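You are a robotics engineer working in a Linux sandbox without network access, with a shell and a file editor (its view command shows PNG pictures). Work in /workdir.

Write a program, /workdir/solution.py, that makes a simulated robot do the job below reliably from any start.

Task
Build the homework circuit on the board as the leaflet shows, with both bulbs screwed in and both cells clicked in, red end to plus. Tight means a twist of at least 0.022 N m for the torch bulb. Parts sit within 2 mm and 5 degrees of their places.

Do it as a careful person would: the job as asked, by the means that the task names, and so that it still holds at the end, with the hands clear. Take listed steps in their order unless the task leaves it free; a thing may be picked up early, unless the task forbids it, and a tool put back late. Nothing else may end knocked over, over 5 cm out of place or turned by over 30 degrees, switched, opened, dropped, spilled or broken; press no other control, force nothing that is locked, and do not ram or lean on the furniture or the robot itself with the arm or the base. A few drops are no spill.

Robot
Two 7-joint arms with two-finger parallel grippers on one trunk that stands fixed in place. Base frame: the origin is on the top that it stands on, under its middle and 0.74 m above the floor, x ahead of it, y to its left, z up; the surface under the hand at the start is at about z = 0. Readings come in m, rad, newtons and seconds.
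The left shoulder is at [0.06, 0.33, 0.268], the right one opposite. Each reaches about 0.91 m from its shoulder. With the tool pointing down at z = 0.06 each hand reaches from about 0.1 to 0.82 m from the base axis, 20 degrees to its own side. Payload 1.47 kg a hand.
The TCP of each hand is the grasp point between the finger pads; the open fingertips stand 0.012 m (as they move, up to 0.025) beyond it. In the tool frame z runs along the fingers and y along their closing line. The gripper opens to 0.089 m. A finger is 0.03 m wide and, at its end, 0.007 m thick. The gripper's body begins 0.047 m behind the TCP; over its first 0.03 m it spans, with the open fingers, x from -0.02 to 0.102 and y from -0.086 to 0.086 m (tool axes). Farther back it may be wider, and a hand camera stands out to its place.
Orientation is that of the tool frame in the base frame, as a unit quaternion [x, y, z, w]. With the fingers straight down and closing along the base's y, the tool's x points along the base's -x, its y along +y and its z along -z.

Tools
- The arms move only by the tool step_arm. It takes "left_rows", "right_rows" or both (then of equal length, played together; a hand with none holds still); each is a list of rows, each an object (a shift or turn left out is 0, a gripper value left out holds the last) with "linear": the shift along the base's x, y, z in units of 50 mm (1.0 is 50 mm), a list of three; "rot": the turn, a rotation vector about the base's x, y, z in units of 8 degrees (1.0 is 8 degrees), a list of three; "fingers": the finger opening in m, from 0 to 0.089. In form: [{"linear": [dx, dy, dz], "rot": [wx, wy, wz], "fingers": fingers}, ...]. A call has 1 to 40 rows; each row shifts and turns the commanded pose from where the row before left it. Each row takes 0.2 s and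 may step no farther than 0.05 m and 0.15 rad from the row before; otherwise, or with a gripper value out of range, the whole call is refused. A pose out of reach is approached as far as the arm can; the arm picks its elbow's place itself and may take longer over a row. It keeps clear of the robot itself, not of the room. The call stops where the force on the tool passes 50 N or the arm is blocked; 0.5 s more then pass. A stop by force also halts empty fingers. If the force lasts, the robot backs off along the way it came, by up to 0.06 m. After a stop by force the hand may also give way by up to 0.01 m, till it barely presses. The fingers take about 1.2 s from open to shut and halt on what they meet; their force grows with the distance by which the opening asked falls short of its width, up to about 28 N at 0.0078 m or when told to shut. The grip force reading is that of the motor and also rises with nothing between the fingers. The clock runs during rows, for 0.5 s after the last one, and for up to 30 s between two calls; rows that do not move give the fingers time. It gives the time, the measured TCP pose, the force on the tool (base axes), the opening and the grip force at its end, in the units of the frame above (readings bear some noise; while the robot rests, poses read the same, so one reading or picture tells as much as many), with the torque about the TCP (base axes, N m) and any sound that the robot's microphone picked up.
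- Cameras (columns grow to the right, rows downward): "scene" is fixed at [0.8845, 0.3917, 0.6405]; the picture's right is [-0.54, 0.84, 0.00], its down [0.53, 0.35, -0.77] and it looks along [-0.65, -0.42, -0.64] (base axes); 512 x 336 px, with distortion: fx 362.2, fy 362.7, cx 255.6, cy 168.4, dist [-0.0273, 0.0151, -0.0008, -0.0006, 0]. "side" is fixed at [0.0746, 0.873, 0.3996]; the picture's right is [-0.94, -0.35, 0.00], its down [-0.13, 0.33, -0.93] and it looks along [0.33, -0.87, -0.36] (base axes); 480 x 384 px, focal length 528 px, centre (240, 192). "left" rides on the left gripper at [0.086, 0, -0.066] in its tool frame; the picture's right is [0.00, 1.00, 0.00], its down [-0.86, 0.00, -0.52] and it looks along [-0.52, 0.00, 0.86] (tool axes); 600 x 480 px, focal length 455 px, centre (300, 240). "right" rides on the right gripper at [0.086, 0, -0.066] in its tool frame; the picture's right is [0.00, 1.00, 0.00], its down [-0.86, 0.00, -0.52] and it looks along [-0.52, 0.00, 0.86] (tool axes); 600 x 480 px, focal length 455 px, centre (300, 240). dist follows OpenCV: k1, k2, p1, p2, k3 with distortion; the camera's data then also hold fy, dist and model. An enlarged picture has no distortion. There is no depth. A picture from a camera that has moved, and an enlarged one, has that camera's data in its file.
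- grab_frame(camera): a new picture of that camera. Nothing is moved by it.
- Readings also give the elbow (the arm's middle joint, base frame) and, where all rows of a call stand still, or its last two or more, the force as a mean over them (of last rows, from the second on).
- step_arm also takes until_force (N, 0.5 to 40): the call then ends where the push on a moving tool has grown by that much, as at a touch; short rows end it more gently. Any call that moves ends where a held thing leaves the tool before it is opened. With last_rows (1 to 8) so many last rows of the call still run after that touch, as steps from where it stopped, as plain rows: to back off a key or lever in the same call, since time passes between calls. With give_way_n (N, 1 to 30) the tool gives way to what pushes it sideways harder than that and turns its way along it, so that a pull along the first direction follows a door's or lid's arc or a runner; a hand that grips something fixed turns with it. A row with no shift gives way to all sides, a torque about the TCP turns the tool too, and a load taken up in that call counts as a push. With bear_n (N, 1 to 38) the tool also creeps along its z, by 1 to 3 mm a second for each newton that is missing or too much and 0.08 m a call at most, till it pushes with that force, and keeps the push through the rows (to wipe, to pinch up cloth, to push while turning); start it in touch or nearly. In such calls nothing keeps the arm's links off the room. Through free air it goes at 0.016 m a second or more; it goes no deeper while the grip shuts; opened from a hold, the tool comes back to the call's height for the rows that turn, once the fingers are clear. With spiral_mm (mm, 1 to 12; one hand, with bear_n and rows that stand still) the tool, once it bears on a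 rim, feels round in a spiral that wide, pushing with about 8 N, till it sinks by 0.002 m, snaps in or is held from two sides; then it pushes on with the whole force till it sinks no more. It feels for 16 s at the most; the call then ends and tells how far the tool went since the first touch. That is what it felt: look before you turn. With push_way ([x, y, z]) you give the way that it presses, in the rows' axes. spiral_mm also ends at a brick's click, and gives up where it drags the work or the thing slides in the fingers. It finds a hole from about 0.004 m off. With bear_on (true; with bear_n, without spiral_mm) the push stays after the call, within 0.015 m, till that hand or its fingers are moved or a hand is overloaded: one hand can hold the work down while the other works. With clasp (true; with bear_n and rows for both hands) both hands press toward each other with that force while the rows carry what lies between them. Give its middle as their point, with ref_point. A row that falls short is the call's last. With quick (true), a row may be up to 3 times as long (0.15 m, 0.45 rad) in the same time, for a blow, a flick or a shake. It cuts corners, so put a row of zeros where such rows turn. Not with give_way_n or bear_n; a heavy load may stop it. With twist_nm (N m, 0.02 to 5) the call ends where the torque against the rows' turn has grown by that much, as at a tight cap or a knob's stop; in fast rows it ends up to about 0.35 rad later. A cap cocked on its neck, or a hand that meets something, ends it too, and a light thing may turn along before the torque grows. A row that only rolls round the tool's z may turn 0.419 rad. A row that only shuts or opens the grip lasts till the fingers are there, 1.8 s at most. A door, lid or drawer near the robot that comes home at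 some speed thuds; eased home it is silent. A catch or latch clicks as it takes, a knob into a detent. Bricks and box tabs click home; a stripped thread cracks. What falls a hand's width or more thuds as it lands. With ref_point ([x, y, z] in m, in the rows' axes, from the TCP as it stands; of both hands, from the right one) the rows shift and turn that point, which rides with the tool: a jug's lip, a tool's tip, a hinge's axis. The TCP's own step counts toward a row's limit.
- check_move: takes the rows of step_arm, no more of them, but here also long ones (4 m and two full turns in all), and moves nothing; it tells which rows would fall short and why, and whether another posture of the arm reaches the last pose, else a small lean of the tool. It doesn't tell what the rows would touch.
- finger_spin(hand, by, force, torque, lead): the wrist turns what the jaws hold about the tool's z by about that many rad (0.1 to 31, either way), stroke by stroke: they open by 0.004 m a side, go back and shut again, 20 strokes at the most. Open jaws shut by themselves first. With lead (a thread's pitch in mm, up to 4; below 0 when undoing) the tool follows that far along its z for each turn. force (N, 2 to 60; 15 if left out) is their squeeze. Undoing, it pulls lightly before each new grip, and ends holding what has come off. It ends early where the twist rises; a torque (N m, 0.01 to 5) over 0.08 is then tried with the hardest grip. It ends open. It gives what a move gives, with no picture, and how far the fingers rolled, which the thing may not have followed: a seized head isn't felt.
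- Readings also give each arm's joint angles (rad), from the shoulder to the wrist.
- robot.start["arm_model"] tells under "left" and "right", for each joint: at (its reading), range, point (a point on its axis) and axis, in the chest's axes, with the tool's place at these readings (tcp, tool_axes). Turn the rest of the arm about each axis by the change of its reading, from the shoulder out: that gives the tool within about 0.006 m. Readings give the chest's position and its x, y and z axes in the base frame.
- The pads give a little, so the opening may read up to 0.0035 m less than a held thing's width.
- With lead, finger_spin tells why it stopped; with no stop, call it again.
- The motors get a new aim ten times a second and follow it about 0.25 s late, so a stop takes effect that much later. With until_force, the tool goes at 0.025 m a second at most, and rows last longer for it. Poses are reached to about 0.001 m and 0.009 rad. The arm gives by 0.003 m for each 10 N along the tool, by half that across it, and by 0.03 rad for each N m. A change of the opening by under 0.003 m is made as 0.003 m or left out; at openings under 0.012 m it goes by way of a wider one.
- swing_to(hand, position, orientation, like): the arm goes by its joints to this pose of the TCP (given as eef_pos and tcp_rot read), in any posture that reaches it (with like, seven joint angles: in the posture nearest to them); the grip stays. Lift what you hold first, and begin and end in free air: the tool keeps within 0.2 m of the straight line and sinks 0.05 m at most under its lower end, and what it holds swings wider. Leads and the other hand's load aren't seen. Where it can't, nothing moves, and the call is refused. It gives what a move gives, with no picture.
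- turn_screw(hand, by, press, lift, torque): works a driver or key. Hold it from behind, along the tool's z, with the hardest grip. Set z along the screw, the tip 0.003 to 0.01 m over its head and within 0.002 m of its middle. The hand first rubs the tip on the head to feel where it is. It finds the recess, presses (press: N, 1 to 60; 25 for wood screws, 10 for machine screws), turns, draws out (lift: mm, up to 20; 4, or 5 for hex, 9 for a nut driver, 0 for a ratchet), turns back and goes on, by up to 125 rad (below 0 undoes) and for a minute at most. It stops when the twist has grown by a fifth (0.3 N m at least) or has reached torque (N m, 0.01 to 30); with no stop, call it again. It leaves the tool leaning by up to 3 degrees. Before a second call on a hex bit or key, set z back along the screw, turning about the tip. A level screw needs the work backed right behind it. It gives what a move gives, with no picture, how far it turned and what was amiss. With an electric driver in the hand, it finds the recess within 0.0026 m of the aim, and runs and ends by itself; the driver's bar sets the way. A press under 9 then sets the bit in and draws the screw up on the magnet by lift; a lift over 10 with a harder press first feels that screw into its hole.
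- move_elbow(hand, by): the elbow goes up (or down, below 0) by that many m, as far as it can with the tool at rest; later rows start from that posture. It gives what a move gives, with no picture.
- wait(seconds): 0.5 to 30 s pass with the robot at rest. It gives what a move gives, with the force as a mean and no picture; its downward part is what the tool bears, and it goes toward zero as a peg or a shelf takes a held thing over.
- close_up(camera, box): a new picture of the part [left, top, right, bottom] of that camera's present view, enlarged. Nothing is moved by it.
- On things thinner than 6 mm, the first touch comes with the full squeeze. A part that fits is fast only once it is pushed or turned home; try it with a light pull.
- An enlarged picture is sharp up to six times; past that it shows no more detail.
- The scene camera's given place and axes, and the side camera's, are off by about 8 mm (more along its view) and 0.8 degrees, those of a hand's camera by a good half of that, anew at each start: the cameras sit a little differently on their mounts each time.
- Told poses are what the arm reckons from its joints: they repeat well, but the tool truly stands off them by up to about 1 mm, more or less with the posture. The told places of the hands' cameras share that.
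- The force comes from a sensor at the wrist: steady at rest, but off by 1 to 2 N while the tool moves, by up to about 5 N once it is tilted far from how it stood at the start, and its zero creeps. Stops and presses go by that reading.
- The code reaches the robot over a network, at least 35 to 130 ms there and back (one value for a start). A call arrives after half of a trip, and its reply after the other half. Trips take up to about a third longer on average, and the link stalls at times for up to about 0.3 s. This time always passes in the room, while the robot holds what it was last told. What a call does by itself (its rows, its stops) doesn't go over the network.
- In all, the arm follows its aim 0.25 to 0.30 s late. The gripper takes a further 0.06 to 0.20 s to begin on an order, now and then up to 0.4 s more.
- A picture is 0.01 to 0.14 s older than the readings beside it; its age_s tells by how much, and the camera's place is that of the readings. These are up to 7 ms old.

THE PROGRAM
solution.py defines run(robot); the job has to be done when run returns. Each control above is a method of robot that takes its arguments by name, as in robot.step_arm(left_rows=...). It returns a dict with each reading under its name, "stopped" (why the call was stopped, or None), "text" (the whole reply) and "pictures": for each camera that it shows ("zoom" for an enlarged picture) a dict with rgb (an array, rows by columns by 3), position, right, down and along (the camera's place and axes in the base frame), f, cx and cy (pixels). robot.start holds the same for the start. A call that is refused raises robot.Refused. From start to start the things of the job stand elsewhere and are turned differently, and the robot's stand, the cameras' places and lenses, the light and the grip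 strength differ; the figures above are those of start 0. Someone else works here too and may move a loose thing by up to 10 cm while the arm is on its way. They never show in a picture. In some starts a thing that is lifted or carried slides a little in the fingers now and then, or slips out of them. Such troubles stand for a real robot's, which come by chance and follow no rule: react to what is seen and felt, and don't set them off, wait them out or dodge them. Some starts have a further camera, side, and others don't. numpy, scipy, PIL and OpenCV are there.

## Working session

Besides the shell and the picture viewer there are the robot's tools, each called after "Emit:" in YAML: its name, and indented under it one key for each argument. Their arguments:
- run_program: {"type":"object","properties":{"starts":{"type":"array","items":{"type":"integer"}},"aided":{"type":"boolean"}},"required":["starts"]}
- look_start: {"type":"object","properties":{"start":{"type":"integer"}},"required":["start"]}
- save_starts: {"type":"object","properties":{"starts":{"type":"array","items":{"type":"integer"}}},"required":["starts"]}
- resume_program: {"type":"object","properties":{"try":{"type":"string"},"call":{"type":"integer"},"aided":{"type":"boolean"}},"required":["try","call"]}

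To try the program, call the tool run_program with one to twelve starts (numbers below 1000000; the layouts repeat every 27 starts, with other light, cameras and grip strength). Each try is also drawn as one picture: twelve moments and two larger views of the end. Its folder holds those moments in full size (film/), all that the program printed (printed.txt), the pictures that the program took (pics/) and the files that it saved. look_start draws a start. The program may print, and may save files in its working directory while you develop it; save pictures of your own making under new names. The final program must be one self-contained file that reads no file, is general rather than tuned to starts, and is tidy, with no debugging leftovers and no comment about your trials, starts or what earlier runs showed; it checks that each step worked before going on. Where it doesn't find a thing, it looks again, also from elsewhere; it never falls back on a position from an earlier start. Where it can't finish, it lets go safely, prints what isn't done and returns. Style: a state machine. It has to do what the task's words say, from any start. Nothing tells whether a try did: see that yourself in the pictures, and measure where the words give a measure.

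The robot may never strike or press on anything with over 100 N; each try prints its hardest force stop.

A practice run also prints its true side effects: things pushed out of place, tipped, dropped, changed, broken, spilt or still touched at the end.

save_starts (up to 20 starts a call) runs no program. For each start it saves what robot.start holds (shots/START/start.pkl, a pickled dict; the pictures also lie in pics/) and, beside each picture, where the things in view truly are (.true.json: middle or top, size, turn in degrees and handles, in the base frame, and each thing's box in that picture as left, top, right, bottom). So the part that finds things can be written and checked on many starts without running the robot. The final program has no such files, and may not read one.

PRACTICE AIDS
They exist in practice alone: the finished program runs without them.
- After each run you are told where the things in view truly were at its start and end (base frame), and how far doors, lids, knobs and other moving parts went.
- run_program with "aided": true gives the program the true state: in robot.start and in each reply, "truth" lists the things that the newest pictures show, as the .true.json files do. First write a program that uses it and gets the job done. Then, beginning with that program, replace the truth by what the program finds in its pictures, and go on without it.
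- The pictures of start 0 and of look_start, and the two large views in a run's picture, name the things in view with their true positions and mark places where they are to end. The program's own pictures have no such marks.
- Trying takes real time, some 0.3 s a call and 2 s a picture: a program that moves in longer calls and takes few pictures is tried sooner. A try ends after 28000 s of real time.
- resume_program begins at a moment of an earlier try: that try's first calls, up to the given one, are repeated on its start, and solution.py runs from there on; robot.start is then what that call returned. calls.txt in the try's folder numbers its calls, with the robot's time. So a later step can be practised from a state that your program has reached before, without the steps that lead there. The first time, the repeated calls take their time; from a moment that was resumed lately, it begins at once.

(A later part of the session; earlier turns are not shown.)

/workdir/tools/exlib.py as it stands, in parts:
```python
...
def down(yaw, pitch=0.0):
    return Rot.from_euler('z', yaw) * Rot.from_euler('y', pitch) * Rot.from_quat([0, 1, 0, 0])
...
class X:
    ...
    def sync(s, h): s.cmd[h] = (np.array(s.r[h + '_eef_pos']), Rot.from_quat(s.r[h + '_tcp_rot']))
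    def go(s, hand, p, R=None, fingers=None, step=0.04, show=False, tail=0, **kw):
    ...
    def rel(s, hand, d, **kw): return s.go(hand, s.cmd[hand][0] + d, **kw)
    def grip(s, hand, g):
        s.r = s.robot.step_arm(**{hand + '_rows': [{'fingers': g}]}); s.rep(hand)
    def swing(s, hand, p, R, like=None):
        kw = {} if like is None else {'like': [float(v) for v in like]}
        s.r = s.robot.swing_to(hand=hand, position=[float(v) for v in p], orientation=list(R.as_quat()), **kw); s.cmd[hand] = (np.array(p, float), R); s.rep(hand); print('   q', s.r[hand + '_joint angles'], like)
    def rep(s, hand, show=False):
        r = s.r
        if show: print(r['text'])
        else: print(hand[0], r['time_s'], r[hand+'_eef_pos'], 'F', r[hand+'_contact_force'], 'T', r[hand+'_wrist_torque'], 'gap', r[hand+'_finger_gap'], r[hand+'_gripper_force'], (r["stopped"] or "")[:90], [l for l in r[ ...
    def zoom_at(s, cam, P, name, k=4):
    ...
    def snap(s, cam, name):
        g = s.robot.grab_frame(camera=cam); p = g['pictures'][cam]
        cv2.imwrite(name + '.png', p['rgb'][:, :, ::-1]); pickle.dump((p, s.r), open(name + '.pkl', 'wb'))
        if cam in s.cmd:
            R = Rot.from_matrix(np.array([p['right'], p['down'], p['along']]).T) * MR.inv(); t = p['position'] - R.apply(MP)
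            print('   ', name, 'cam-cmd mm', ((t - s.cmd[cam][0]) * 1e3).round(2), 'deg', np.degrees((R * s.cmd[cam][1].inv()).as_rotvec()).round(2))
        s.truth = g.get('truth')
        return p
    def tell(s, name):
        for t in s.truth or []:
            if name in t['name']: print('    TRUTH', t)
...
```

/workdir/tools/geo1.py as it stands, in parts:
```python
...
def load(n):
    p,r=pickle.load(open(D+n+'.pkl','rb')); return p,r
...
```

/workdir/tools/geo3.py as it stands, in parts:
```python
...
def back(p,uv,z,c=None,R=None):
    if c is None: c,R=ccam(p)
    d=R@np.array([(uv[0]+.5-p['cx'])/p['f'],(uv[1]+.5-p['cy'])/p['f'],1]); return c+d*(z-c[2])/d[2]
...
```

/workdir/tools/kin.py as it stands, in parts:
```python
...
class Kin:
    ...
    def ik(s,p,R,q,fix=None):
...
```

View /workdir/viz/a.png

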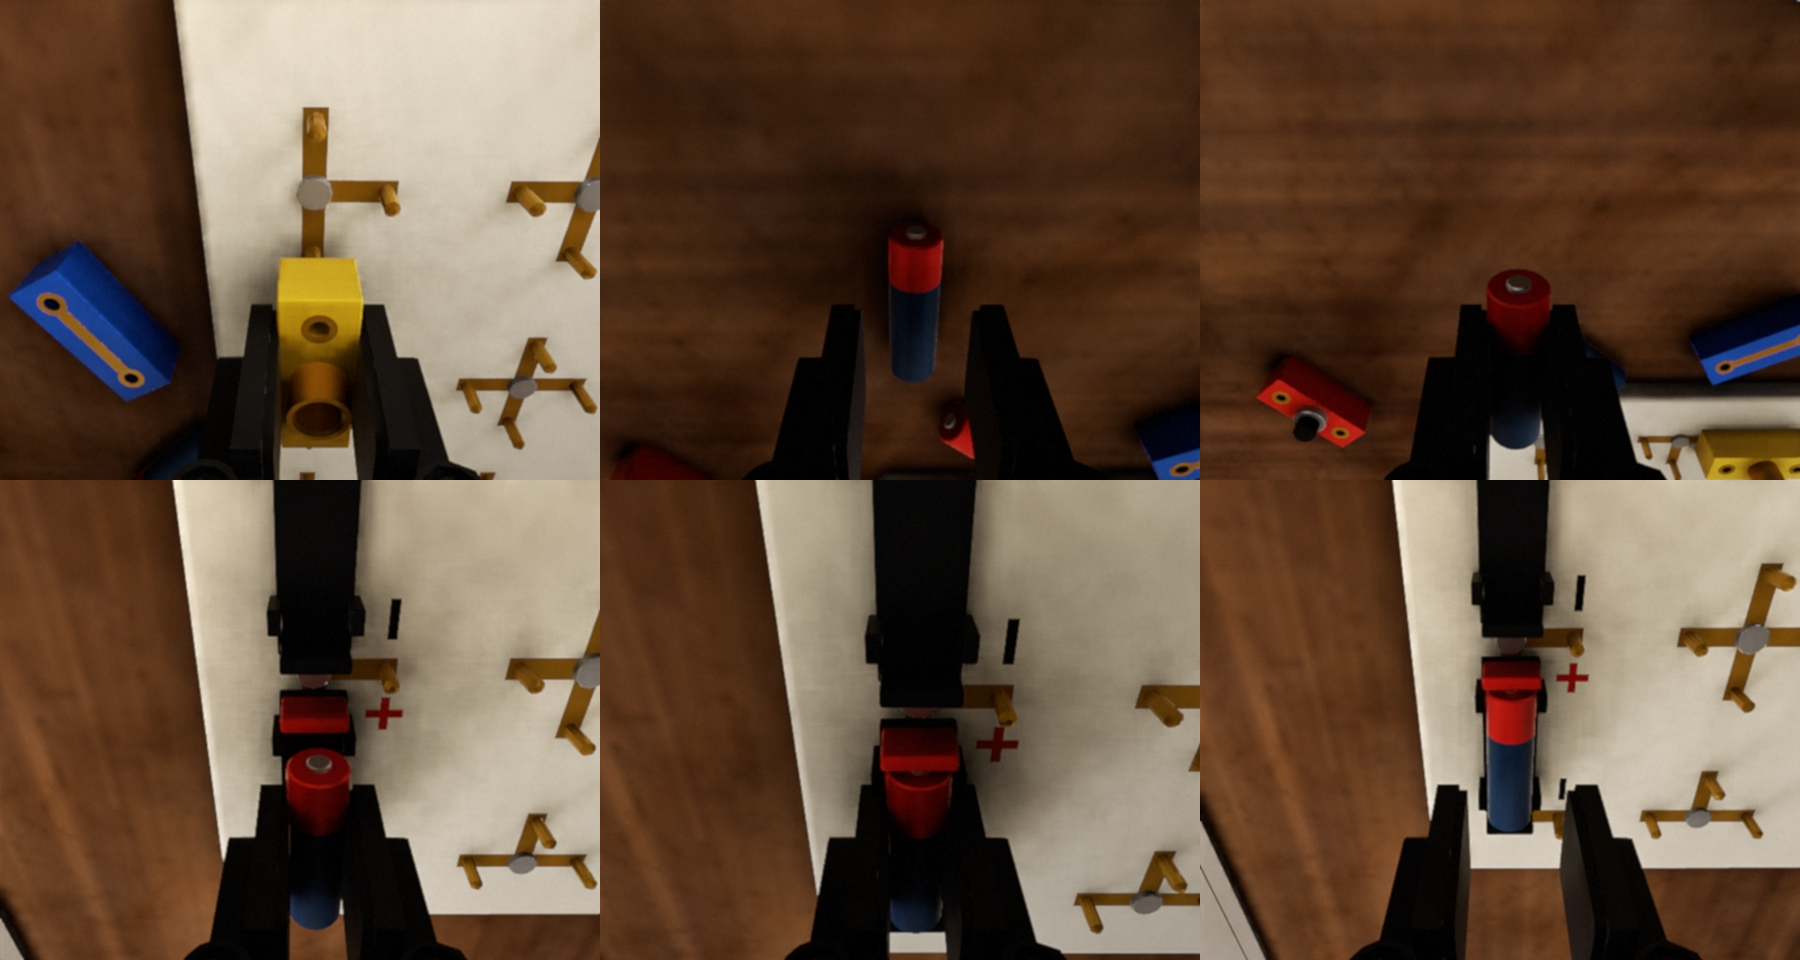

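```bash
cd /workdir
cat > solution.py <<'E'
import sys; sys.path.insert(0,'/workdir/tools')
from exlib import *
B=np.array([0.31505,0.02048,0.012])
def run(robot):
    x = X(robot); h='right'
    import pickle
    k=Kin(pickle.load(open('/workdir/shots/0/start.pkl','rb')),'right')
    x.go(h,[0.35,0.0,0.3])
    def sw(p,R):
        q1=np.arctan2(p[1]+0.33,p[0]-0.06); best=None
        for q7 in (-2.5,0,2.5):
            q=k.ik(np.array(p),R.as_matrix(),[q1,0,0,2,0,1.2,q7],fix=2)
            if q is not None and (q>k.lim[:,0]).all() and (q<k.lim[:,1]).all(): best=q
        x.swing(h,p,R,best)
    a=np.radians(50); e=np.array([np.cos(np.radians(158)),np.sin(np.radians(158)),0])
    G=np.array([0.475,-0.297,0.0075])-0.006*e
    R=down(np.radians(-22),a); g=np.array([-0.0107,0,0.021])
    P=G-R.apply(g)
    sw(P+[0,0,0.25],R)
    x.go(h,P+[0,0,0.05],fingers=0.028); x.snap(h,'b1'); x.tell('bulb')
    x.go(h,P+[0,0,0.01],step=0.01); x.snap(h,'b2')
    x.go(h,P,step=0.003,until_force=3)
    x.grip(h,0.011); x.snap(h,'b3'); x.tell('bulb')
    x.rel(h,[0,0,0.05],step=0.015); x.snap(h,'b4'); x.tell('bulb')
    x.rel(h,[-0.05,0,0.2])
    R=down(np.radians(-70),a-np.pi/2)
    S=B+[-0.07,0,0.026+0.0205]
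    P=S-R.apply(g)
    x.go(h,P+[0,0,0.15],R); print(x.r['right_joint angles'])
    x.go(h,P+[0,0,0.02]); x.go(h,P+[0,0,0.004],step=0.005); x.snap(h,'b5'); x.tell('bulb')
    x.zoom_at(h,S,'b6',3)
E
```

```text
(no output)
```

Emit:
resume_program:
  try: "007_start0"
  call: 71
  aided: true

```text
start 0: the program ran to its end; ended at 114 s after 18 calls; force stops 0; side effects: wj bulb0 is still touched; picture: runs/008_start0/film.png
truly, at the start (base frame, m): blue link middle [0.18, 0.007, 0.008], turned -61.0 degrees; blue link middle [0.042, 0.211, 0.008], turned 93.0 degrees; blue link middle [0.201, 0.198, 0.008], turned 33.0 degrees; blue link middle [0.301, 0.331, 0.008], turned -48.0 degrees; blue link middle [0.118, 0.219, 0.008], turned -60.0 degrees; red switch block middle [0.221, -0.195, 0.014], turned 41.0 degrees; green resistor block middle [0.441, 0.348, 0.011], turned -178.0 degrees; yellow bulb holder middle [0.183, -0.261, 0.013], turned 175.0 degrees; yellow bulb holder middle [0.444, -0.121, 0.013], turned 27.0 degrees; torch bulb middle [0.475, -0.297, 0.007], turned -112.0 degrees; red-tipped cell middle [0.122, -0.102, 0.007], turned 180.0 degrees; torch bulb middle [0.477, -0.138, 0.008], turned -158.0 degrees; red-tipped cell middle [0.191, -0.071, 0.007], turned -132.0 degrees; circuit leaflet middle [0.603, 0.043, 0.133], turned -90.0 degrees; bulb and cell rack middle [0.388, -0.247, 0.007], turned -82.0 degrees; wooden push knob middle [0.365, 0.425, 0.017], turned -90.0 degrees
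truly, at the end (base frame, m): blue link middle [0.18, 0.007, 0.008], turned -61.0 degrees; blue link middle [0.042, 0.211, 0.008], turned 93.0 degrees; blue link middle [0.201, 0.198, 0.008], turned 33.0 degrees; blue link middle [0.301, 0.331, 0.008], turned -48.0 degrees; blue link middle [0.118, 0.219, 0.008], turned -60.0 degrees; red switch block middle [0.221, -0.195, 0.014], turned 41.0 degrees; green resistor block middle [0.441, 0.348, 0.011], turned -178.0 degrees; yellow bulb holder middle [0.183, -0.261, 0.013], turned 175.0 degrees; yellow bulb holder middle [0.245, 0.02, 0.025], turned -90.0 degrees; torch bulb middle [0.246, 0.02, 0.055], turned 118.0 degrees; red-tipped cell middle [0.385, 0.09, 0.023], turned -90.0 degrees; torch bulb middle [0.477, -0.138, 0.008], turned -158.0 degrees; red-tipped cell middle [0.191, -0.071, 0.007], turned -132.0 degrees; steel barrel middle [0.245, 0.515, 0.045], turned -90.0 degrees; white piston middle [0.34, 0.515, 0.066], turned -90.0 degrees; wooden push knob middle [0.365, 0.425, 0.017], turned -90.0 degrees
ame': 'torch bulb', 'centre': [0.475, -0.296, 0.008], 'size': [0.015, 0.015, 0.029], 'yaw': -106.0, 'tilt': 93, 'foot_top_z': [-0.002, 0.017]}
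    TRUTH {'name': 'torch bulb', 'centre': [0.477, -0.138, 0.008], 'size': [0.015, 0.015, 0.029], 'yaw': -158.0, 'tilt': 93, 'foot_top_z': [-0.003, 0.018]}
    TRUTH {'name': 'bulb and cell rack', 'centre': [0.388, -0.247, 0.007], 'size': [0.112, 0.09, 0.013], 'yaw': -82.0, 'tilt': 0, 'foot_top_z': [0.0, 0.013]}
r 105.2 [0.4895, -0.3027, 0.0796] F [-1.4, 0.9, -1.2] T [-0.03, -0.01, 0.03] gap 0.0167 16.8  
    b4 cam-cmd mm [0.23 0.16 0.19] deg [-0.12  0.05  0.12]
    TRUTH {'name': 'yellow bulb holder', 'centre': [0.183, -0.261, 0.013], 'size': [0.05, 0.018, 0.026], 'yaw': 175.0, 'tilt': 0, 'foot_top_z': [0.0, 0.026]}
    TRUTH {'name': 'yellow bulb holder', 'centre': [0.245, 0.02, 0.025], 'size': [0.05, 0.018, 0.026], 'yaw': -90.0, 'tilt': 0, 'foot_top_z': [0.012, 0.038]}
    TRUTH {'name': 'torch bulb', 'centre': [0.475, -0.296, 0.058], 'size': [0.015, 0.015, 0.029], 'yaw': -107.0, 'tilt': 93, 'foot_top_z': [0.049, 0.067]}
    TRUTH {'name': 'torch bulb', 'centre': [0.477, -0.138, 0.008], 'size': [0.015, 0.015, 0.029], 'yaw': -158.0, 'tilt': 93, 'foot_top_z': [-0.003, 0.018]}
    TRUTH {'name': 'bulb and cell rack', 'centre': [0.388, -0.247, 0.007], 'size': [0.112, 0.09, 0.013], 'yaw': -82.0, 'tilt': 0, 'foot_top_z': [0.0, 0.013]}
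r 107.1 [0.4389, -0.3031, 0.2783] F [-1.4, 0.8, -1.4] T [-0.01, 0.0, 0.03] gap 0.0167 16.8  
r 110.7 [0.2376, 0.0409, 0.2173] F [-1.4, 1.2, -0.2] T [-0.16, -0.19, 0.1] gap 0.0167 16.6  
[0.585, 0.415, 0.904, 1.74, -0.569, 1.824, -0.314]
r 112.1 [0.2376, 0.0403, 0.0876] F [-1.4, 1.3, 0.1] T [-0.15, -0.17, 0.08] gap 0.0167 16.5  
r 113.5 [0.237, 0.0404, 0.071] F [-1.4, 1.4, 0.0] T [-0.17, -0.17, 0.09] gap 0.0167 16.5  
    b5 cam-cmd mm [-0.51 -0.17 -0.67] deg [0.08 0.17 0.1 ]
    TRUTH {'name': 'yellow bulb holder', 'centre': [0.183, -0.261, 0.013], 'size': [0.05, 0.018, 0.026], 'yaw': 175.0, 'tilt': 0, 'foot_top_z': [0.0, 0.026]}
    TRUTH {'name': 'yellow bulb holder', 'centre': [0.245, 0.02, 0.025], 'size': [0.05, 0.018, 0.026], 'yaw': -90.0, 'tilt': 0, 'foot_top_z': [0.012, 0.038]}
    TRUTH {'name': 'torch bulb', 'centre': [0.246, 0.02, 0.055], 'size': [0.015, 0.015, 0.029], 'yaw': 118.0, 'tilt': 15, 'foot_top_z': [0.039, 0.071]}
    TRUTH {'name': 'torch bulb', 'centre': [0.477, -0.138, 0.008], 'size': [0.015, 0.015, 0.029], 'yaw': -158.0, 'tilt': 93, 'foot_top_z': [-0.003, 0.018]}
```

```bash
cd /workdir; grep -v "TRUTH" runs/008_start0/printed.txt | cut -c1-170 | head -16; cd runs/008_start0; python3 - <<'E'
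import cv2,numpy as np
n=['b1','b2','b3','b4','b5','b6']
g=[cv2.resize(cv2.imread(k+'.png'),(600,480)) for k in n]
cv2.imwrite('/workdir/viz/a.png',np.vstack([np.hstack(g[:3]),np.hstack(g[3:6])]))
E
```

```text
r 93.2 [0.3503, -0.0009, 0.3006] F [-0.1, 0.0, -0.1] T [-0.01, -0.02, 0.0] gap 0.0235 0.2  
r 97.2 [0.4892, -0.3031, 0.2792] F [-1.3, 0.7, -1.0] T [-0.02, -0.02, 0.03] gap 0.0235 0.1  
   q [-0.091, 0.576, -0.002, 1.196, 0.274, 2.203, -2.786] [-0.0914  0.5748  0.      1.1989  0.2766  2.2006 -2.785 ]
r 98.8 [0.49, -0.3026, 0.0791] F [-1.3, 0.7, -0.7] T [-0.03, -0.04, 0.03] gap 0.0275 0.0  
    b1 cam-cmd mm [ 0.35  0.26 -0.22] deg [-0.07  0.2   0.12]
r 100.5 [0.4891, -0.3027, 0.0392] F [-1.3, 0.8, -0.9] T [-0.02, -0.03, 0.04] gap 0.0275 0.0  
    b2 cam-cmd mm [ 0.09  0.2  -0.32] deg [-0.1   0.12  0.11]
r 102.0 [0.4894, -0.3027, 0.0291] F [-1.3, 0.9, -1.0] T [-0.04, -0.02, 0.06] gap 0.0275 0.0  
r 103.7 [0.4895, -0.3027, 0.0292] F [-1.4, 0.8, -0.5] T [-0.02, -0.05, 0.02] gap 0.0167 16.6  
    b3 cam-cmd mm [ 0.18  0.19 -0.11] deg [-0.11  0.07  0.11]
r 105.2 [0.4895, -0.3027, 0.0796] F [-1.4, 0.9, -1.2] T [-0.03, -0.01, 0.03] gap 0.0167 16.8  
    b4 cam-cmd mm [0.23 0.16 0.19] deg [-0.12  0.05  0.12]
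r 107.1 [0.4389, -0.3031, 0.2783] F [-1.4, 0.8, -1.4] T [-0.01, 0.0, 0.03] gap 0.0167 16.8  
r 110.7 [0.2376, 0.0409, 0.2173] F [-1.4, 1.2, -0.2] T [-0.16, -0.19, 0.1] gap 0.0167 16.6  
[0.585, 0.415, 0.904, 1.74, -0.569, 1.824, -0.314]
r 112.1 [0.2376, 0.0403, 0.0876] F [-1.4, 1.3, 0.1] T [-0.15, -0.17, 0.08] gap 0.0167 16.5  
```

View /workdir/viz/a.png

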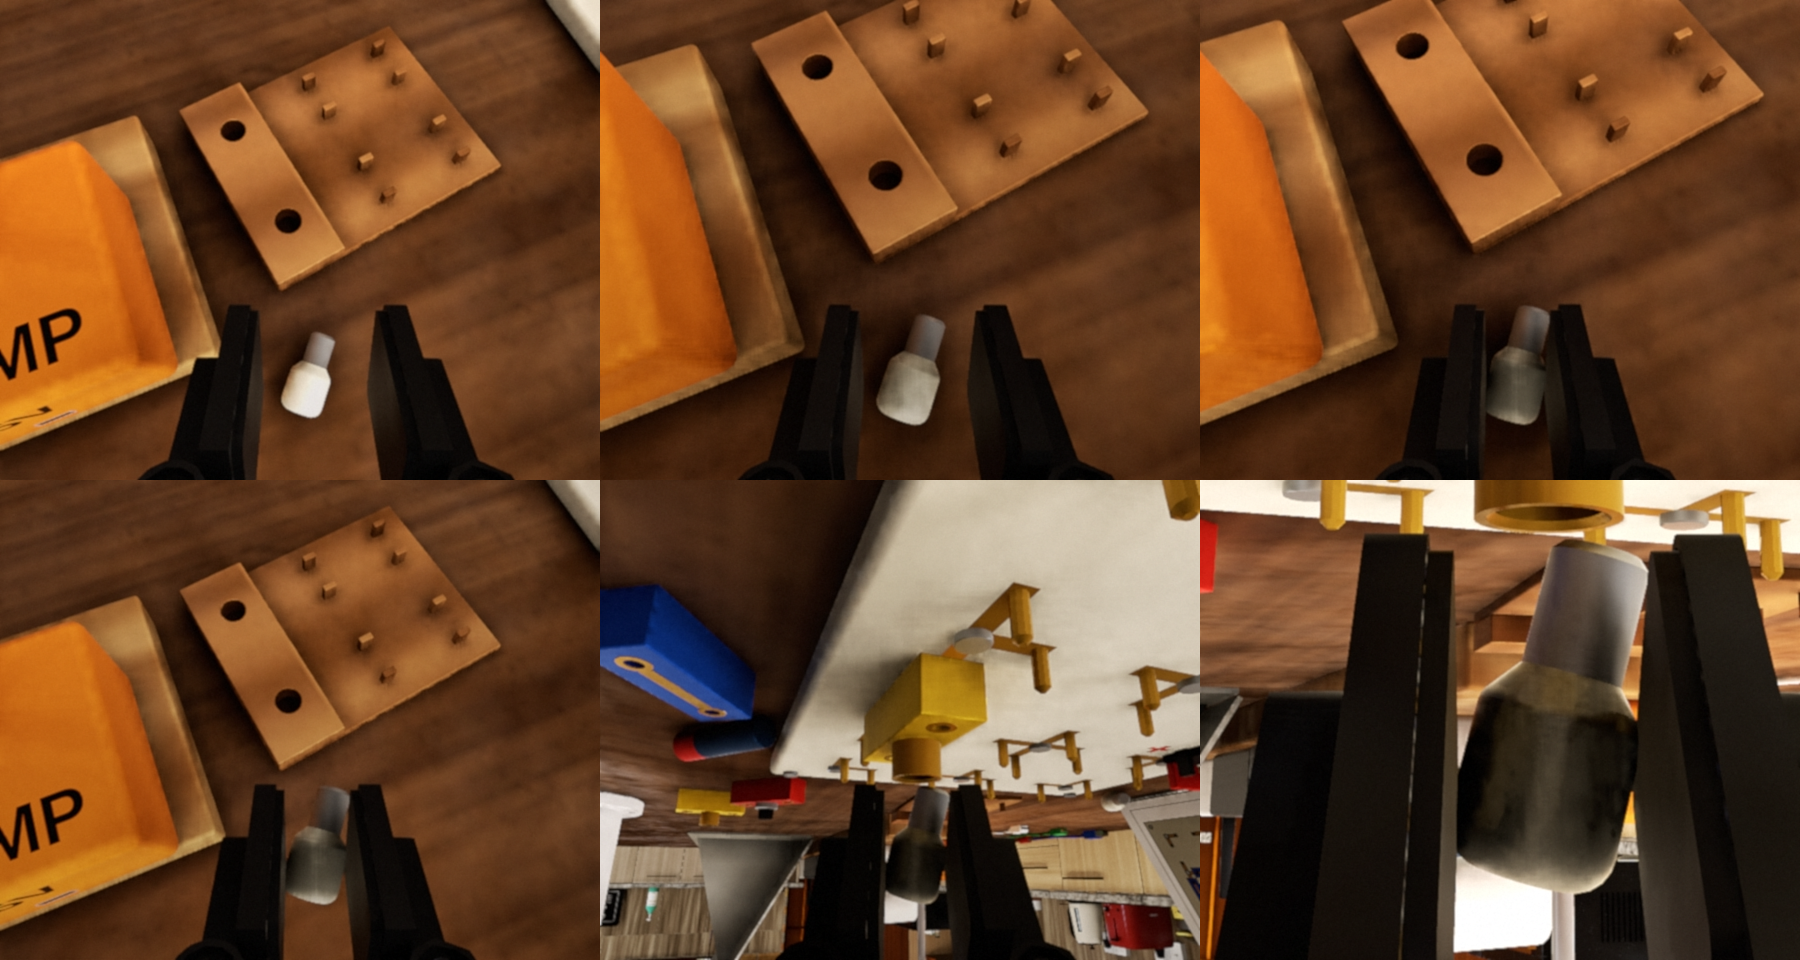

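```bash
cd /workdir
python3 - <<'E'
import sys; sys.path.insert(0,'/workdir/tools')
from geo3 import *
p,r=pickle.load(open('/workdir/runs/008_start0/b2.pkl','rb'))
a=back(p,(930-600,318),0.0065); b=back(p,(903-600,421),0.008); print(a,b,np.degrees(np.arctan2(*(a-b)[1::-1])),np.linalg.norm(a-b))
E
cat > solution.py <<'E'
import sys; sys.path.insert(0,'/workdir/tools')
from exlib import *
B=np.array([0.31505,0.02048,0.012])
def run(robot):
    x = X(robot); h='right'
    import pickle
    k=Kin(pickle.load(open('/workdir/shots/0/start.pkl','rb')),'right')
    x.go(h,[0.35,0.0,0.3])
    def sw(p,R):
        q1=np.arctan2(p[1]+0.33,p[0]-0.06); best=None
        for q7 in (-2.5,0,2.5):
            q=k.ik(np.array(p),R.as_matrix(),[q1,0,0,2,0,1.2,q7],fix=2)
            if q is not None and (q>k.lim[:,0]).all() and (q<k.lim[:,1]).all(): best=q
        x.swing(h,p,R,best)
    a=np.radians(50); ed=143; e=np.array([np.cos(np.radians(ed)),np.sin(np.radians(ed)),0])
    G=np.array([0.475,-0.297,0.0075])-0.006*e
    R=down(np.radians(ed-180),a); g=np.array([-0.0107,0,0.021])
    P=G-R.apply(g)
    sw(P+[0,0,0.25],R)
    x.go(h,P+[0,0,0.01],fingers=0.028); x.snap(h,'b2'); x.zoom_at(h,G,'b2z',4)
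    x.go(h,P,step=0.003,until_force=3)
    x.grip(h,0.009)
    x.rel(h,[0,0,0.05],step=0.015); x.snap(h,'b4'); x.tell('torch')
    x.rel(h,[-0.05,0,0.2])
    R=down(np.radians(-70),a-np.pi/2)
    S=B+[-0.07,0,0.026+0.0205]
    P=S-R.apply(g)
    x.go(h,P+[0,0,0.15],R); print(x.r['right_joint angles'])
    x.go(h,P+[0,0,0.02]); x.go(h,P+[0,0,0.003],step=0.005); x.snap(h,'b5'); x.tell('torch')
    x.zoom_at(h,S,'b6',3)
    for i in range(16):
        r=x.rel(h,[0,0,-0.001],tail=2)
        if r['right_contact_force'][2]>4: break
    x.snap(h,'b7'); x.tell('torch')
    x.sync(h); x.grip(h,0.028); x.snap(h,'b8'); x.tell('torch')
    x.rel(h,[0,0,0.05],step=0.015); x.snap(h,'b9'); x.tell('torch')
    x.go(h,[S[0],S[1],0.11],down(-np.pi/2)); x.snap(h,'b10'); x.tell('torch')
E
```

```text
[ 0.46420903 -0.28692938  0.0065    ] [ 0.48761357 -0.30513623  0.008     ] 142.11994107507192 0.029690262155753433
```

Emit:
resume_program:
  try: "007_start0"
  call: 71
  aided: true

```text
start 0: the program ran to its end; ended at 125 s after 30 calls; force stops 0; side effects: none; picture: runs/009_start0/film.png
truly, at the start (base frame, m): blue link middle [0.18, 0.007, 0.008], turned -61.0 degrees; blue link middle [0.042, 0.211, 0.008], turned 93.0 degrees; blue link middle [0.201, 0.198, 0.008], turned 33.0 degrees; blue link middle [0.301, 0.331, 0.008], turned -48.0 degrees; blue link middle [0.118, 0.219, 0.008], turned -60.0 degrees; red switch block middle [0.221, -0.195, 0.014], turned 41.0 degrees; green resistor block middle [0.441, 0.348, 0.011], turned -178.0 degrees; yellow bulb holder middle [0.183, -0.261, 0.013], turned 175.0 degrees; yellow bulb holder middle [0.444, -0.121, 0.013], turned 27.0 degrees; torch bulb middle [0.475, -0.297, 0.007], turned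 -112.0 degrees; red-tipped cell middle [0.122, -0.102, 0.007], turned 180.0 degrees; torch bulb middle [0.477, -0.138, 0.008], turned -158.0 degrees; red-tipped cell middle [0.191, -0.071, 0.007], turned -132.0 degrees; circuit leaflet middle [0.603, 0.043, 0.133], turned -90.0 degrees; bulb and cell rack middle [0.388, -0.247, 0.007], turned -82.0 degrees; wooden push knob middle [0.365, 0.425, 0.017], turned -90.0 degrees
truly, at the end (base frame, m): blue link middle [0.18, 0.007, 0.008], turned -61.0 degrees; blue link middle [0.042, 0.211, 0.008], turned 93.0 degrees; blue link middle [0.201, 0.198, 0.008], turned 33.0 degrees; blue link middle [0.301, 0.331, 0.008], turned -48.0 degrees; blue link middle [0.118, 0.219, 0.008], turned -60.0 degrees; red switch block middle [0.221, -0.195, 0.014], turned 41.0 degrees; green resistor block middle [0.441, 0.348, 0.011], turned -178.0 degrees; yellow bulb holder middle [0.183, -0.261, 0.013], turned 175.0 degrees; yellow bulb holder middle [0.245, 0.02, 0.025], turned -90.0 degrees; torch bulb middle [0.295, 0.007, 0.02], turned 129.0 degrees; red-tipped cell middle [0.385, 0.09, 0.023], turned -90.0 degrees; torch bulb middle [0.477, -0.138, 0.008], turned -158.0 degrees; red-tipped cell middle [0.191, -0.071, 0.007], turned -132.0 degrees; steel barrel middle [0.245, 0.515, 0.045], turned -90.0 degrees; white piston middle [0.34, 0.515, 0.066], turned -90.0 degrees; wooden push knob middle [0.365, 0.425, 0.017], turned -90.0 degrees
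'tilt': 4, 'foot_top_z': [0.04, 0.071]}
    TRUTH {'name': 'torch bulb', 'centre': [0.477, -0.138, 0.008], 'size': [0.015, 0.015, 0.029], 'yaw': -158.0, 'tilt': 93, 'foot_top_z': [-0.003, 0.018]}
r 113.4 [0.2382, 0.0407, 0.0702] F [-1.6, 1.3, 0.1] T [-0.14, -0.19, 0.1] gap 0.0147 15.9  
r 114.6 [0.2381, 0.0406, 0.0692] F [-1.7, 1.3, 0.2] T [-0.13, -0.2, 0.12] gap 0.0147 16.1  
r 115.8 [0.2381, 0.0407, 0.068] F [-1.6, 1.4, 0.3] T [-0.15, -0.19, 0.1] gap 0.0147 15.7  
r 117.1 [0.238, 0.0407, 0.0675] F [-1.6, 1.3, 1.6] T [-0.18, -0.2, 0.1] gap 0.0147 15.9  
r 118.3 [0.238, 0.0408, 0.0674] F [-1.7, 1.0, 3.2] T [-0.25, -0.23, 0.09] gap 0.0147 16.6  
r 119.5 [0.238, 0.0411, 0.0674] F [-1.9, 0.3, 5.8] T [-0.28, -0.23, 0.09] gap 0.0147 16.4  
    b7 cam-cmd mm [0.43 0.43 3.03] deg [-0.01 -0.22  0.08]
    TRUTH {'name': 'torch bulb', 'centre': [0.246, 0.021, 0.052], 'size': [0.015, 0.015, 0.029], 'yaw': 118.0, 'tilt': 4, 'foot_top_z': [0.037, 0.067]}
    TRUTH {'name': 'torch bulb', 'centre': [0.477, -0.138, 0.008], 'size': [0.015, 0.015, 0.029], 'yaw': -158.0, 'tilt': 93, 'foot_top_z': [-0.003, 0.018]}
r 121.2 [0.2378, 0.0411, 0.0674] F [-1.5, 1.5, 0.2] T [-0.16, -0.18, 0.09] gap 0.0279 0.1  
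    b8 cam-cmd mm [-0.14  0.2   0.28] deg [-0.02  0.01 -0.01]
    TRUTH {'name': 'torch bulb', 'centre': [0.287, 0.014, 0.021], 'size': [0.015, 0.015, 0.029], 'yaw': -56.0, 'tilt': 75, 'foot_top_z': [0.007, 0.035]}
    TRUTH {'name': 'torch bulb', 'centre': [0.477, -0.138, 0.008], 'size': [0.015, 0.015, 0.029], 'yaw': -158.0, 'tilt': 93, 'foot_top_z': [-0.003, 0.018]}
r 122.7 [0.2384, 0.0405, 0.1151] F [-1.7, 1.3, 0.0] T [-0.16, -0.21, 0.11] gap 0.0279 0.0  
    b9 cam-cmd mm [ 0.5  -0.52 -2.12] deg [-0.03  0.01 -0.05]
    TRUTH {'name': 'torch bulb', 'centre': [0.295, 0.007, 0.02], 'size': [0.015, 0.015, 0.029], 'yaw': 129.0, 'tilt': 93, 'foot_top_z': [0.009, 0.031]}
    TRUTH {'name': 'torch bulb', 'centre': [0.477, -0.138, 0.008], 'size': [0.015, 0.015, 0.029], 'yaw': -158.0, 'tilt': 93, 'foot_top_z': [-0.003, 0.018]}
r 124.7 [0.2457, 0.0201, 0.1076] F [-0.1, 0.5, -0.1] T [-0.07, -0.01, 0.0] gap 0.0279 0.0  
    b10 cam-cmd mm [ 0.41 -0.01 -2.49] deg [ 0.06  0.25 -0.1 ]
    TRUTH {'name': 'torch bulb', 'centre': [0.295, 0.007, 0.02], 'size': [0.015, 0.015, 0.029], 'yaw': 129.0, 'tilt': 93, 'foot_top_z': [0.009, 0.031]}
    TRUTH {'name': 'torch bulb', 'centre': [0.477, -0.138, 0.008], 'size': [0.015, 0.015, 0.029], 'yaw': -158.0, 'tilt': 93, 'foot_top_z': [-0.003, 0.018]}
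```

```bash
cd /workdir; cd runs/009_start0; python3 - <<'E'
import cv2,numpy as np
n=['b2z','b6','b7']
g=[cv2.resize(cv2.imread(k+'.png'),(600,480)) for k in n]
cv2.imwrite('/workdir/viz/a.png',np.hstack(g[:3]))
E
```

```text
(no output)
```

View /workdir/viz/a.png

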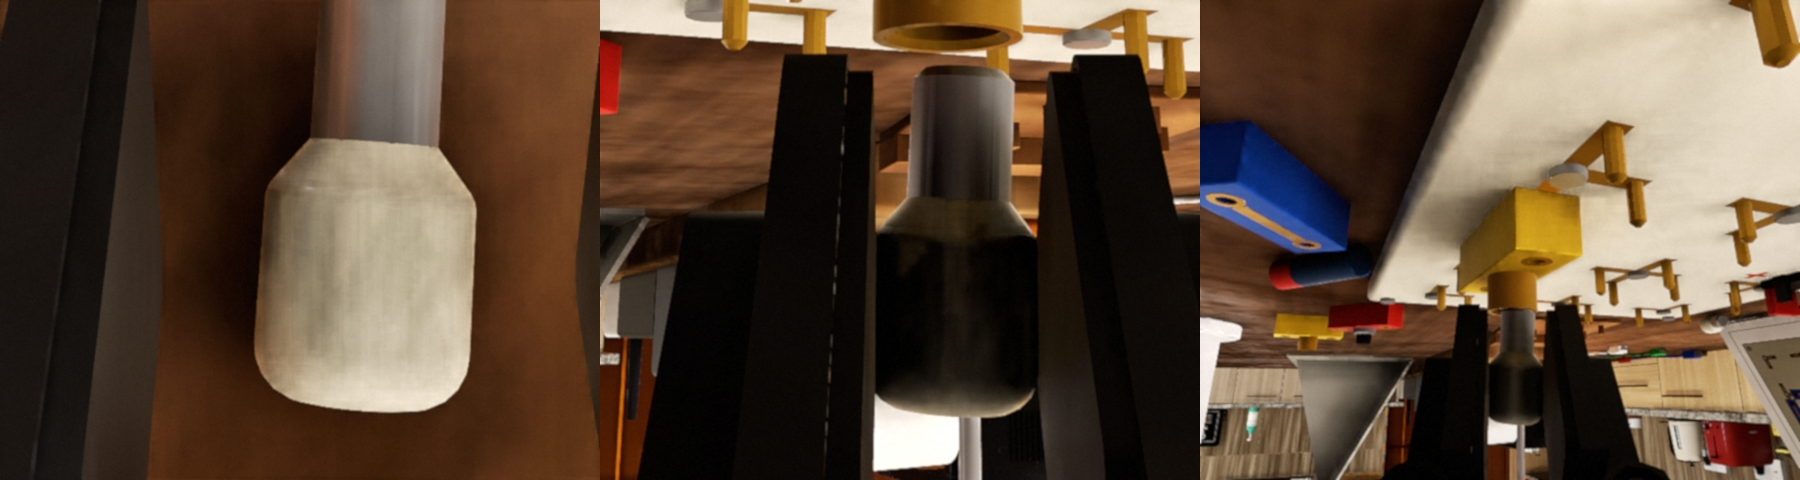

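```bash
cd /workdir; cat runs/009_start0/calls.txt | tail -20; cat > solution.py <<'E'
import sys; sys.path.insert(0,'/workdir/tools')
from exlib import *
B=np.array([0.31505,0.02048,0.012])
def run(robot):
    x = X(robot); h='right'
    S=B+[-0.07,0,0.026+0.0205]
    x.r=robot.step_arm(right_rows=[{}]*3,bear_n=6,spiral_mm=3,push_way=[0,0,-1]); x.rep(h); print(x.r['stopped'])
    x.snap(h,'b7'); x.tell('torch')
    x.sync(h); x.grip(h,0.028); x.snap(h,'b8'); x.tell('torch')
    x.rel(h,[0,0,0.05],step=0.015); x.snap(h,'b9'); x.tell('torch')
    x.go(h,[S[0],S[1],0.11],down(-np.pi/2)); x.snap(h,'b10'); x.tell('torch')
    t=[t for t in x.truth if 'torch' in t['name'] and abs(t['centre'][0]-S[0])<0.02][0]
    top=t['centre'][2]+0.0145
    x.go(h,[S[0],S[1],top+0.025-0.012],step=0.01); x.snap(h,'b11')
    for i in range(3):
        x.r=robot.finger_spin(hand=h,by=20,force=15,torque=0.04,lead=1.8); x.rep(h); print(x.r['stopped'])
        x.snap(h,f'b12_{i}'); x.tell('torch')
E
```

```text
82 105.8 s step_arm
83 109.2 s step_arm
84 110.6 s step_arm
85 112.0 s step_arm
86 112.0 s grab_frame
87 112.1 s grab_frame
88 112.2 s close_up
89 113.4 s step_arm
90 114.6 s step_arm
91 115.8 s step_arm
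92 117.1 s step_arm
93 118.3 s step_arm
94 119.5 s step_arm
95 119.5 s grab_frame
96 121.2 s step_arm
97 121.3 s grab_frame
98 122.7 s step_arm
99 122.8 s grab_frame
100 124.7 s step_arm
101 124.8 s grab_frame
```

Emit:
resume_program:
  try: "009_start0"
  call: 91
  aided: true

```text
start 0: the program ran to its end; ended at 199 s after 16 calls; force stops 0; side effects: none; picture: runs/010_start0/film.png
truly, at the start (base frame, m): blue link middle [0.18, 0.007, 0.008], turned -61.0 degrees; blue link middle [0.042, 0.211, 0.008], turned 93.0 degrees; blue link middle [0.201, 0.198, 0.008], turned 33.0 degrees; blue link middle [0.301, 0.331, 0.008], turned -48.0 degrees; blue link middle [0.118, 0.219, 0.008], turned -60.0 degrees; red switch block middle [0.221, -0.195, 0.014], turned 41.0 degrees; green resistor block middle [0.441, 0.348, 0.011], turned -178.0 degrees; yellow bulb holder middle [0.183, -0.261, 0.013], turned 175.0 degrees; yellow bulb holder middle [0.444, -0.121, 0.013], turned 27.0 degrees; torch bulb middle [0.475, -0.297, 0.007], turned -112.0 degrees; red-tipped cell middle [0.122, -0.102, 0.007], turned 180.0 degrees; torch bulb middle [0.477, -0.138, 0.008], turned -158.0 degrees; red-tipped cell middle [0.191, -0.071, 0.007], turned -132.0 degrees; circuit leaflet middle [0.603, 0.043, 0.133], turned -90.0 degrees; bulb and cell rack middle [0.388, -0.247, 0.007], turned -82.0 degrees; wooden push knob middle [0.365, 0.425, 0.017], turned -90.0 degrees
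truly, at the end (base frame, m): blue link middle [0.18, 0.007, 0.008], turned -61.0 degrees; blue link middle [0.042, 0.211, 0.008], turned 93.0 degrees; blue link middle [0.201, 0.198, 0.008], turned 33.0 degrees; blue link middle [0.301, 0.331, 0.008], turned -48.0 degrees; blue link middle [0.118, 0.219, 0.008], turned -60.0 degrees; red switch block middle [0.221, -0.195, 0.014], turned 41.0 degrees; green resistor block middle [0.441, 0.348, 0.011], turned -178.0 degrees; yellow bulb holder middle [0.183, -0.261, 0.013], turned 175.0 degrees; yellow bulb holder middle [0.245, 0.02, 0.025], turned -89.0 degrees; torch bulb middle [0.245, 0.02, 0.043], turned 120.0 degrees; red-tipped cell middle [0.385, 0.09, 0.023], turned -90.0 degrees; torch bulb middle [0.477, -0.138, 0.008], turned -158.0 degrees; red-tipped cell middle [0.191, -0.071, 0.007], turned -132.0 degrees; steel barrel middle [0.245, 0.515, 0.045], turned -90.0 degrees; white piston middle [0.34, 0.515, 0.066], turned -90.0 degrees; wooden push knob middle [0.365, 0.425, 0.017], turned -90.0 degrees
.23  0.17]
    TRUTH {'name': 'torch bulb', 'centre': [0.245, 0.02, 0.046], 'size': [0.015, 0.015, 0.029], 'yaw': 118.0, 'tilt': 0, 'foot_top_z': [0.032, 0.061]}
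    TRUTH {'name': 'torch bulb', 'centre': [0.477, -0.138, 0.008], 'size': [0.015, 0.015, 0.029], 'yaw': -158.0, 'tilt': 93, 'foot_top_z': [-0.003, 0.018]}
r 126.7 [0.2443, 0.0204, 0.0734] F [0.0, 0.0, -0.7] T [0.01, -0.01, 0.01] gap 0.0275 0.0  
    b11 cam-cmd mm [-0.91  0.15  0.03] deg [ 0.11 -0.17  0.1 ]
r 174.4 [0.2452, 0.0206, 0.0707] F [-0.6, 0.2, -0.3] T [-0.02, -0.08, 0.0] gap 0.0224 0.1 the twist at the wrist rose to the torque asked for ['fingers rolled: 11.676', 'strokes: 6', 'stopped: the twist at the wrist rose to the torque asked for']
the twist at the wrist rose to the torque asked for
    b12_0 cam-cmd mm [ 0.29  0.64 -3.16] deg [   0.26   -0.19 -121.66]
    TRUTH {'name': 'torch bulb', 'centre': [0.245, 0.02, 0.043], 'size': [0.015, 0.015, 0.029], 'yaw': 121.0, 'tilt': 0, 'foot_top_z': [0.028, 0.057]}
    TRUTH {'name': 'torch bulb', 'centre': [0.477, -0.138, 0.008], 'size': [0.015, 0.015, 0.029], 'yaw': -158.0, 'tilt': 93, 'foot_top_z': [-0.003, 0.018]}
r 186.8 [0.2449, 0.0207, 0.0707] F [-0.5, 0.5, -0.3] T [-0.07, -0.08, 0.0] gap 0.022 0.0 the twist at the wrist rose to the torque asked for ['fingers rolled: 0.035', 'strokes: 2', 'stopped: the twist at the wrist rose to the torque asked for']
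the twist at the wrist rose to the torque asked for
    b12_1 cam-cmd mm [ 0.    0.78 -3.02] deg [   0.37   -0.13 -131.58]
    TRUTH {'name': 'torch bulb', 'centre': [0.245, 0.02, 0.043], 'size': [0.015, 0.015, 0.029], 'yaw': 121.0, 'tilt': 0, 'foot_top_z': [0.028, 0.057]}
    TRUTH {'name': 'torch bulb', 'centre': [0.477, -0.138, 0.008], 'size': [0.015, 0.015, 0.029], 'yaw': -158.0, 'tilt': 93, 'foot_top_z': [-0.003, 0.018]}
r 198.8 [0.2447, 0.0209, 0.0707] F [-0.5, 0.5, -0.4] T [-0.06, -0.08, 0.0] gap 0.0224 0.0 the twist at the wrist rose to the torque asked for ['fingers rolled: 0.035', 'strokes: 2', 'stopped: the twist at the wrist rose to the torque asked for']
the twist at the wrist rose to the torque asked for
    b12_2 cam-cmd mm [-0.27  0.95 -2.91] deg [   0.48   -0.11 -140.02]
    TRUTH {'name': 'torch bulb', 'centre': [0.245, 0.02, 0.043], 'size': [0.015, 0.015, 0.029], 'yaw': 120.0, 'tilt': 0, 'foot_top_z': [0.028, 0.057]}
    TRUTH {'name': 'torch bulb', 'centre': [0.477, -0.138, 0.008], 'size': [0.015, 0.015, 0.029], 'yaw': -158.0, 'tilt': 93, 'foot_top_z': [-0.003, 0.018]}
```

```bash
cd /workdir; grep -v "0.477, -0.138" runs/010_start0/printed.txt | cut -c1-600
```

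```text
r 120.1 [0.2384, 0.0401, 0.0612] F [-2.2, 1.0, 1.0] T [-0.2, -0.2, 0.1] gap 0.0147 17.0 stopped in row 3 (right hand): it sank and bears again, or is held from two sides; the com ['the right tool went since the first touch: [0.0004, -0.0012, -0.006]']
stopped in row 3 (right hand): it sank and bears again, or is held from two sides; the commanded pose is now the measured one
    b7 cam-cmd mm [ 0.29 -0.6  -6.77] deg [-1.    0.54 -0.58]
    TRUTH {'name': 'torch bulb', 'centre': [0.245, 0.019, 0.046], 'size': [0.015, 0.015, 0.029], 'yaw': 118.0, 'tilt': 0, 'foot_top_z': [0.032, 0.061]}
r 121.4 [0.2384, 0.0401, 0.0612] F [-1.8, 1.4, 0.1] T [-0.16, -0.21, 0.12] gap 0.0275 0.0  
    b8 cam-cmd mm [-0.1  -0.09  0.12] deg [ 0.02 -0.03  0.06]
    TRUTH {'name': 'torch bulb', 'centre': [0.245, 0.02, 0.046], 'size': [0.015, 0.015, 0.029], 'yaw': 118.0, 'tilt': 0, 'foot_top_z': [0.032, 0.061]}
r 122.9 [0.2383, 0.0395, 0.1116] F [-1.8, 1.5, -0.1] T [-0.18, -0.21, 0.11] gap 0.0275 0.1  
    b9 cam-cmd mm [-0.38 -0.49  0.25] deg [ 0.06 -0.04  0.07]
    TRUTH {'name': 'torch bulb', 'centre': [0.245, 0.02, 0.046], 'size': [0.015, 0.015, 0.029], 'yaw': 118.0, 'tilt': 0, 'foot_top_z': [0.032, 0.061]}
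r 125.2 [0.2454, 0.0199, 0.1097] F [-0.3, 0.2, -0.1] T [-0.02, -0.04, 0.0] gap 0.0275 0.0  
    b10 cam-cmd mm [-0.02 -0.01 -0.25] deg [ 0.23 -0.23  0.17]
    TRUTH {'name': 'torch bulb', 'centre': [0.245, 0.02, 0.046], 'size': [0.015, 0.015, 0.029], 'yaw': 118.0, 'tilt': 0, 'foot_top_z': [0.032, 0.061]}
r 126.7 [0.2443, 0.0204, 0.0734] F [0.0, 0.0, -0.7] T [0.01, -0.01, 0.01] gap 0.0275 0.0  
    b11 cam-cmd mm [-0.91  0.15  0.03] deg [ 0.11 -0.17  0.1 ]
r 174.4 [0.2452, 0.0206, 0.0707] F [-0.6, 0.2, -0.3] T [-0.02, -0.08, 0.0] gap 0.0224 0.1 the twist at the wrist rose to the torque asked for ['fingers rolled: 11.676', 'strokes: 6', 'stopped: the twist at the wrist rose to the torque asked for']
the twist at the wrist rose to the torque asked for
    b12_0 cam-cmd mm [ 0.29  0.64 -3.16] deg [   0.26   -0.19 -121.66]
    TRUTH {'name': 'torch bulb', 'centre': [0.245, 0.02, 0.043], 'size': [0.015, 0.015, 0.029], 'yaw': 121.0, 'tilt': 0, 'foot_top_z': [0.028, 0.057]}
r 186.8 [0.2449, 0.0207, 0.0707] F [-0.5, 0.5, -0.3] T [-0.07, -0.08, 0.0] gap 0.022 0.0 the twist at the wrist rose to the torque asked for ['fingers rolled: 0.035', 'strokes: 2', 'stopped: the twist at the wrist rose to the torque asked for']
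the twist at the wrist rose to the torque asked for
    b12_1 cam-cmd mm [ 0.    0.78 -3.02] deg [   0.37   -0.13 -131.58]
    TRUTH {'name': 'torch bulb', 'centre': [0.245, 0.02, 0.043], 'size': [0.015, 0.015, 0.029], 'yaw': 121.0, 'tilt': 0, 'foot_top_z': [0.028, 0.057]}
r 198.8 [0.2447, 0.0209, 0.0707] F [-0.5, 0.5, -0.4] T [-0.06, -0.08, 0.0] gap 0.0224 0.0 the twist at the wrist rose to the torque asked for ['fingers rolled: 0.035', 'strokes: 2', 'stopped: the twist at the wrist rose to the torque asked for']
the twist at the wrist rose to the torque asked for
    b12_2 cam-cmd mm [-0.27  0.95 -2.91] deg [   0.48   -0.11 -140.02]
    TRUTH {'name': 'torch bulb', 'centre': [0.245, 0.02, 0.043], 'size': [0.015, 0.015, 0.029], 'yaw': 120.0, 'tilt': 0, 'foot_top_z': [0.028, 0.057]}
```

```bash
cd /workdir
cat runs/010_start0/calls.txt | tail -10; cat > solution.py <<'E'
import sys; sys.path.insert(0,'/workdir/tools')
from exlib import *
def run(robot):
    x = X(robot); h='right'
    def tz(n=6):
        return np.mean([robot.wait(seconds=0.5)['right_wrist_torque'][2] for i in range(n)]).round(4)
    print(x.r['right_joint angles'], tz())
    x.grip(h,0.0); print(tz())
    for i in range(14):
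        x.go(h,x.cmd[h][0],Rot.from_euler('z',-3 if i<8 else -8,degrees=True)*x.cmd[h][1]); print(i,tz(4))
        if i%3==2: x.snap(h,'t'); x.tell('torch')
    x.grip(h,0.024); x.snap(h,'t'); x.tell('torch'); x.rel(h,[0,0,0.04])
E
```

```text
98 125.2 s step_arm
99 125.2 s grab_frame
100 126.7 s step_arm
101 126.8 s grab_frame
102 174.4 s finger_spin
103 174.4 s grab_frame
104 186.8 s finger_spin
105 186.8 s grab_frame
106 198.8 s finger_spin
107 198.8 s grab_frame
```

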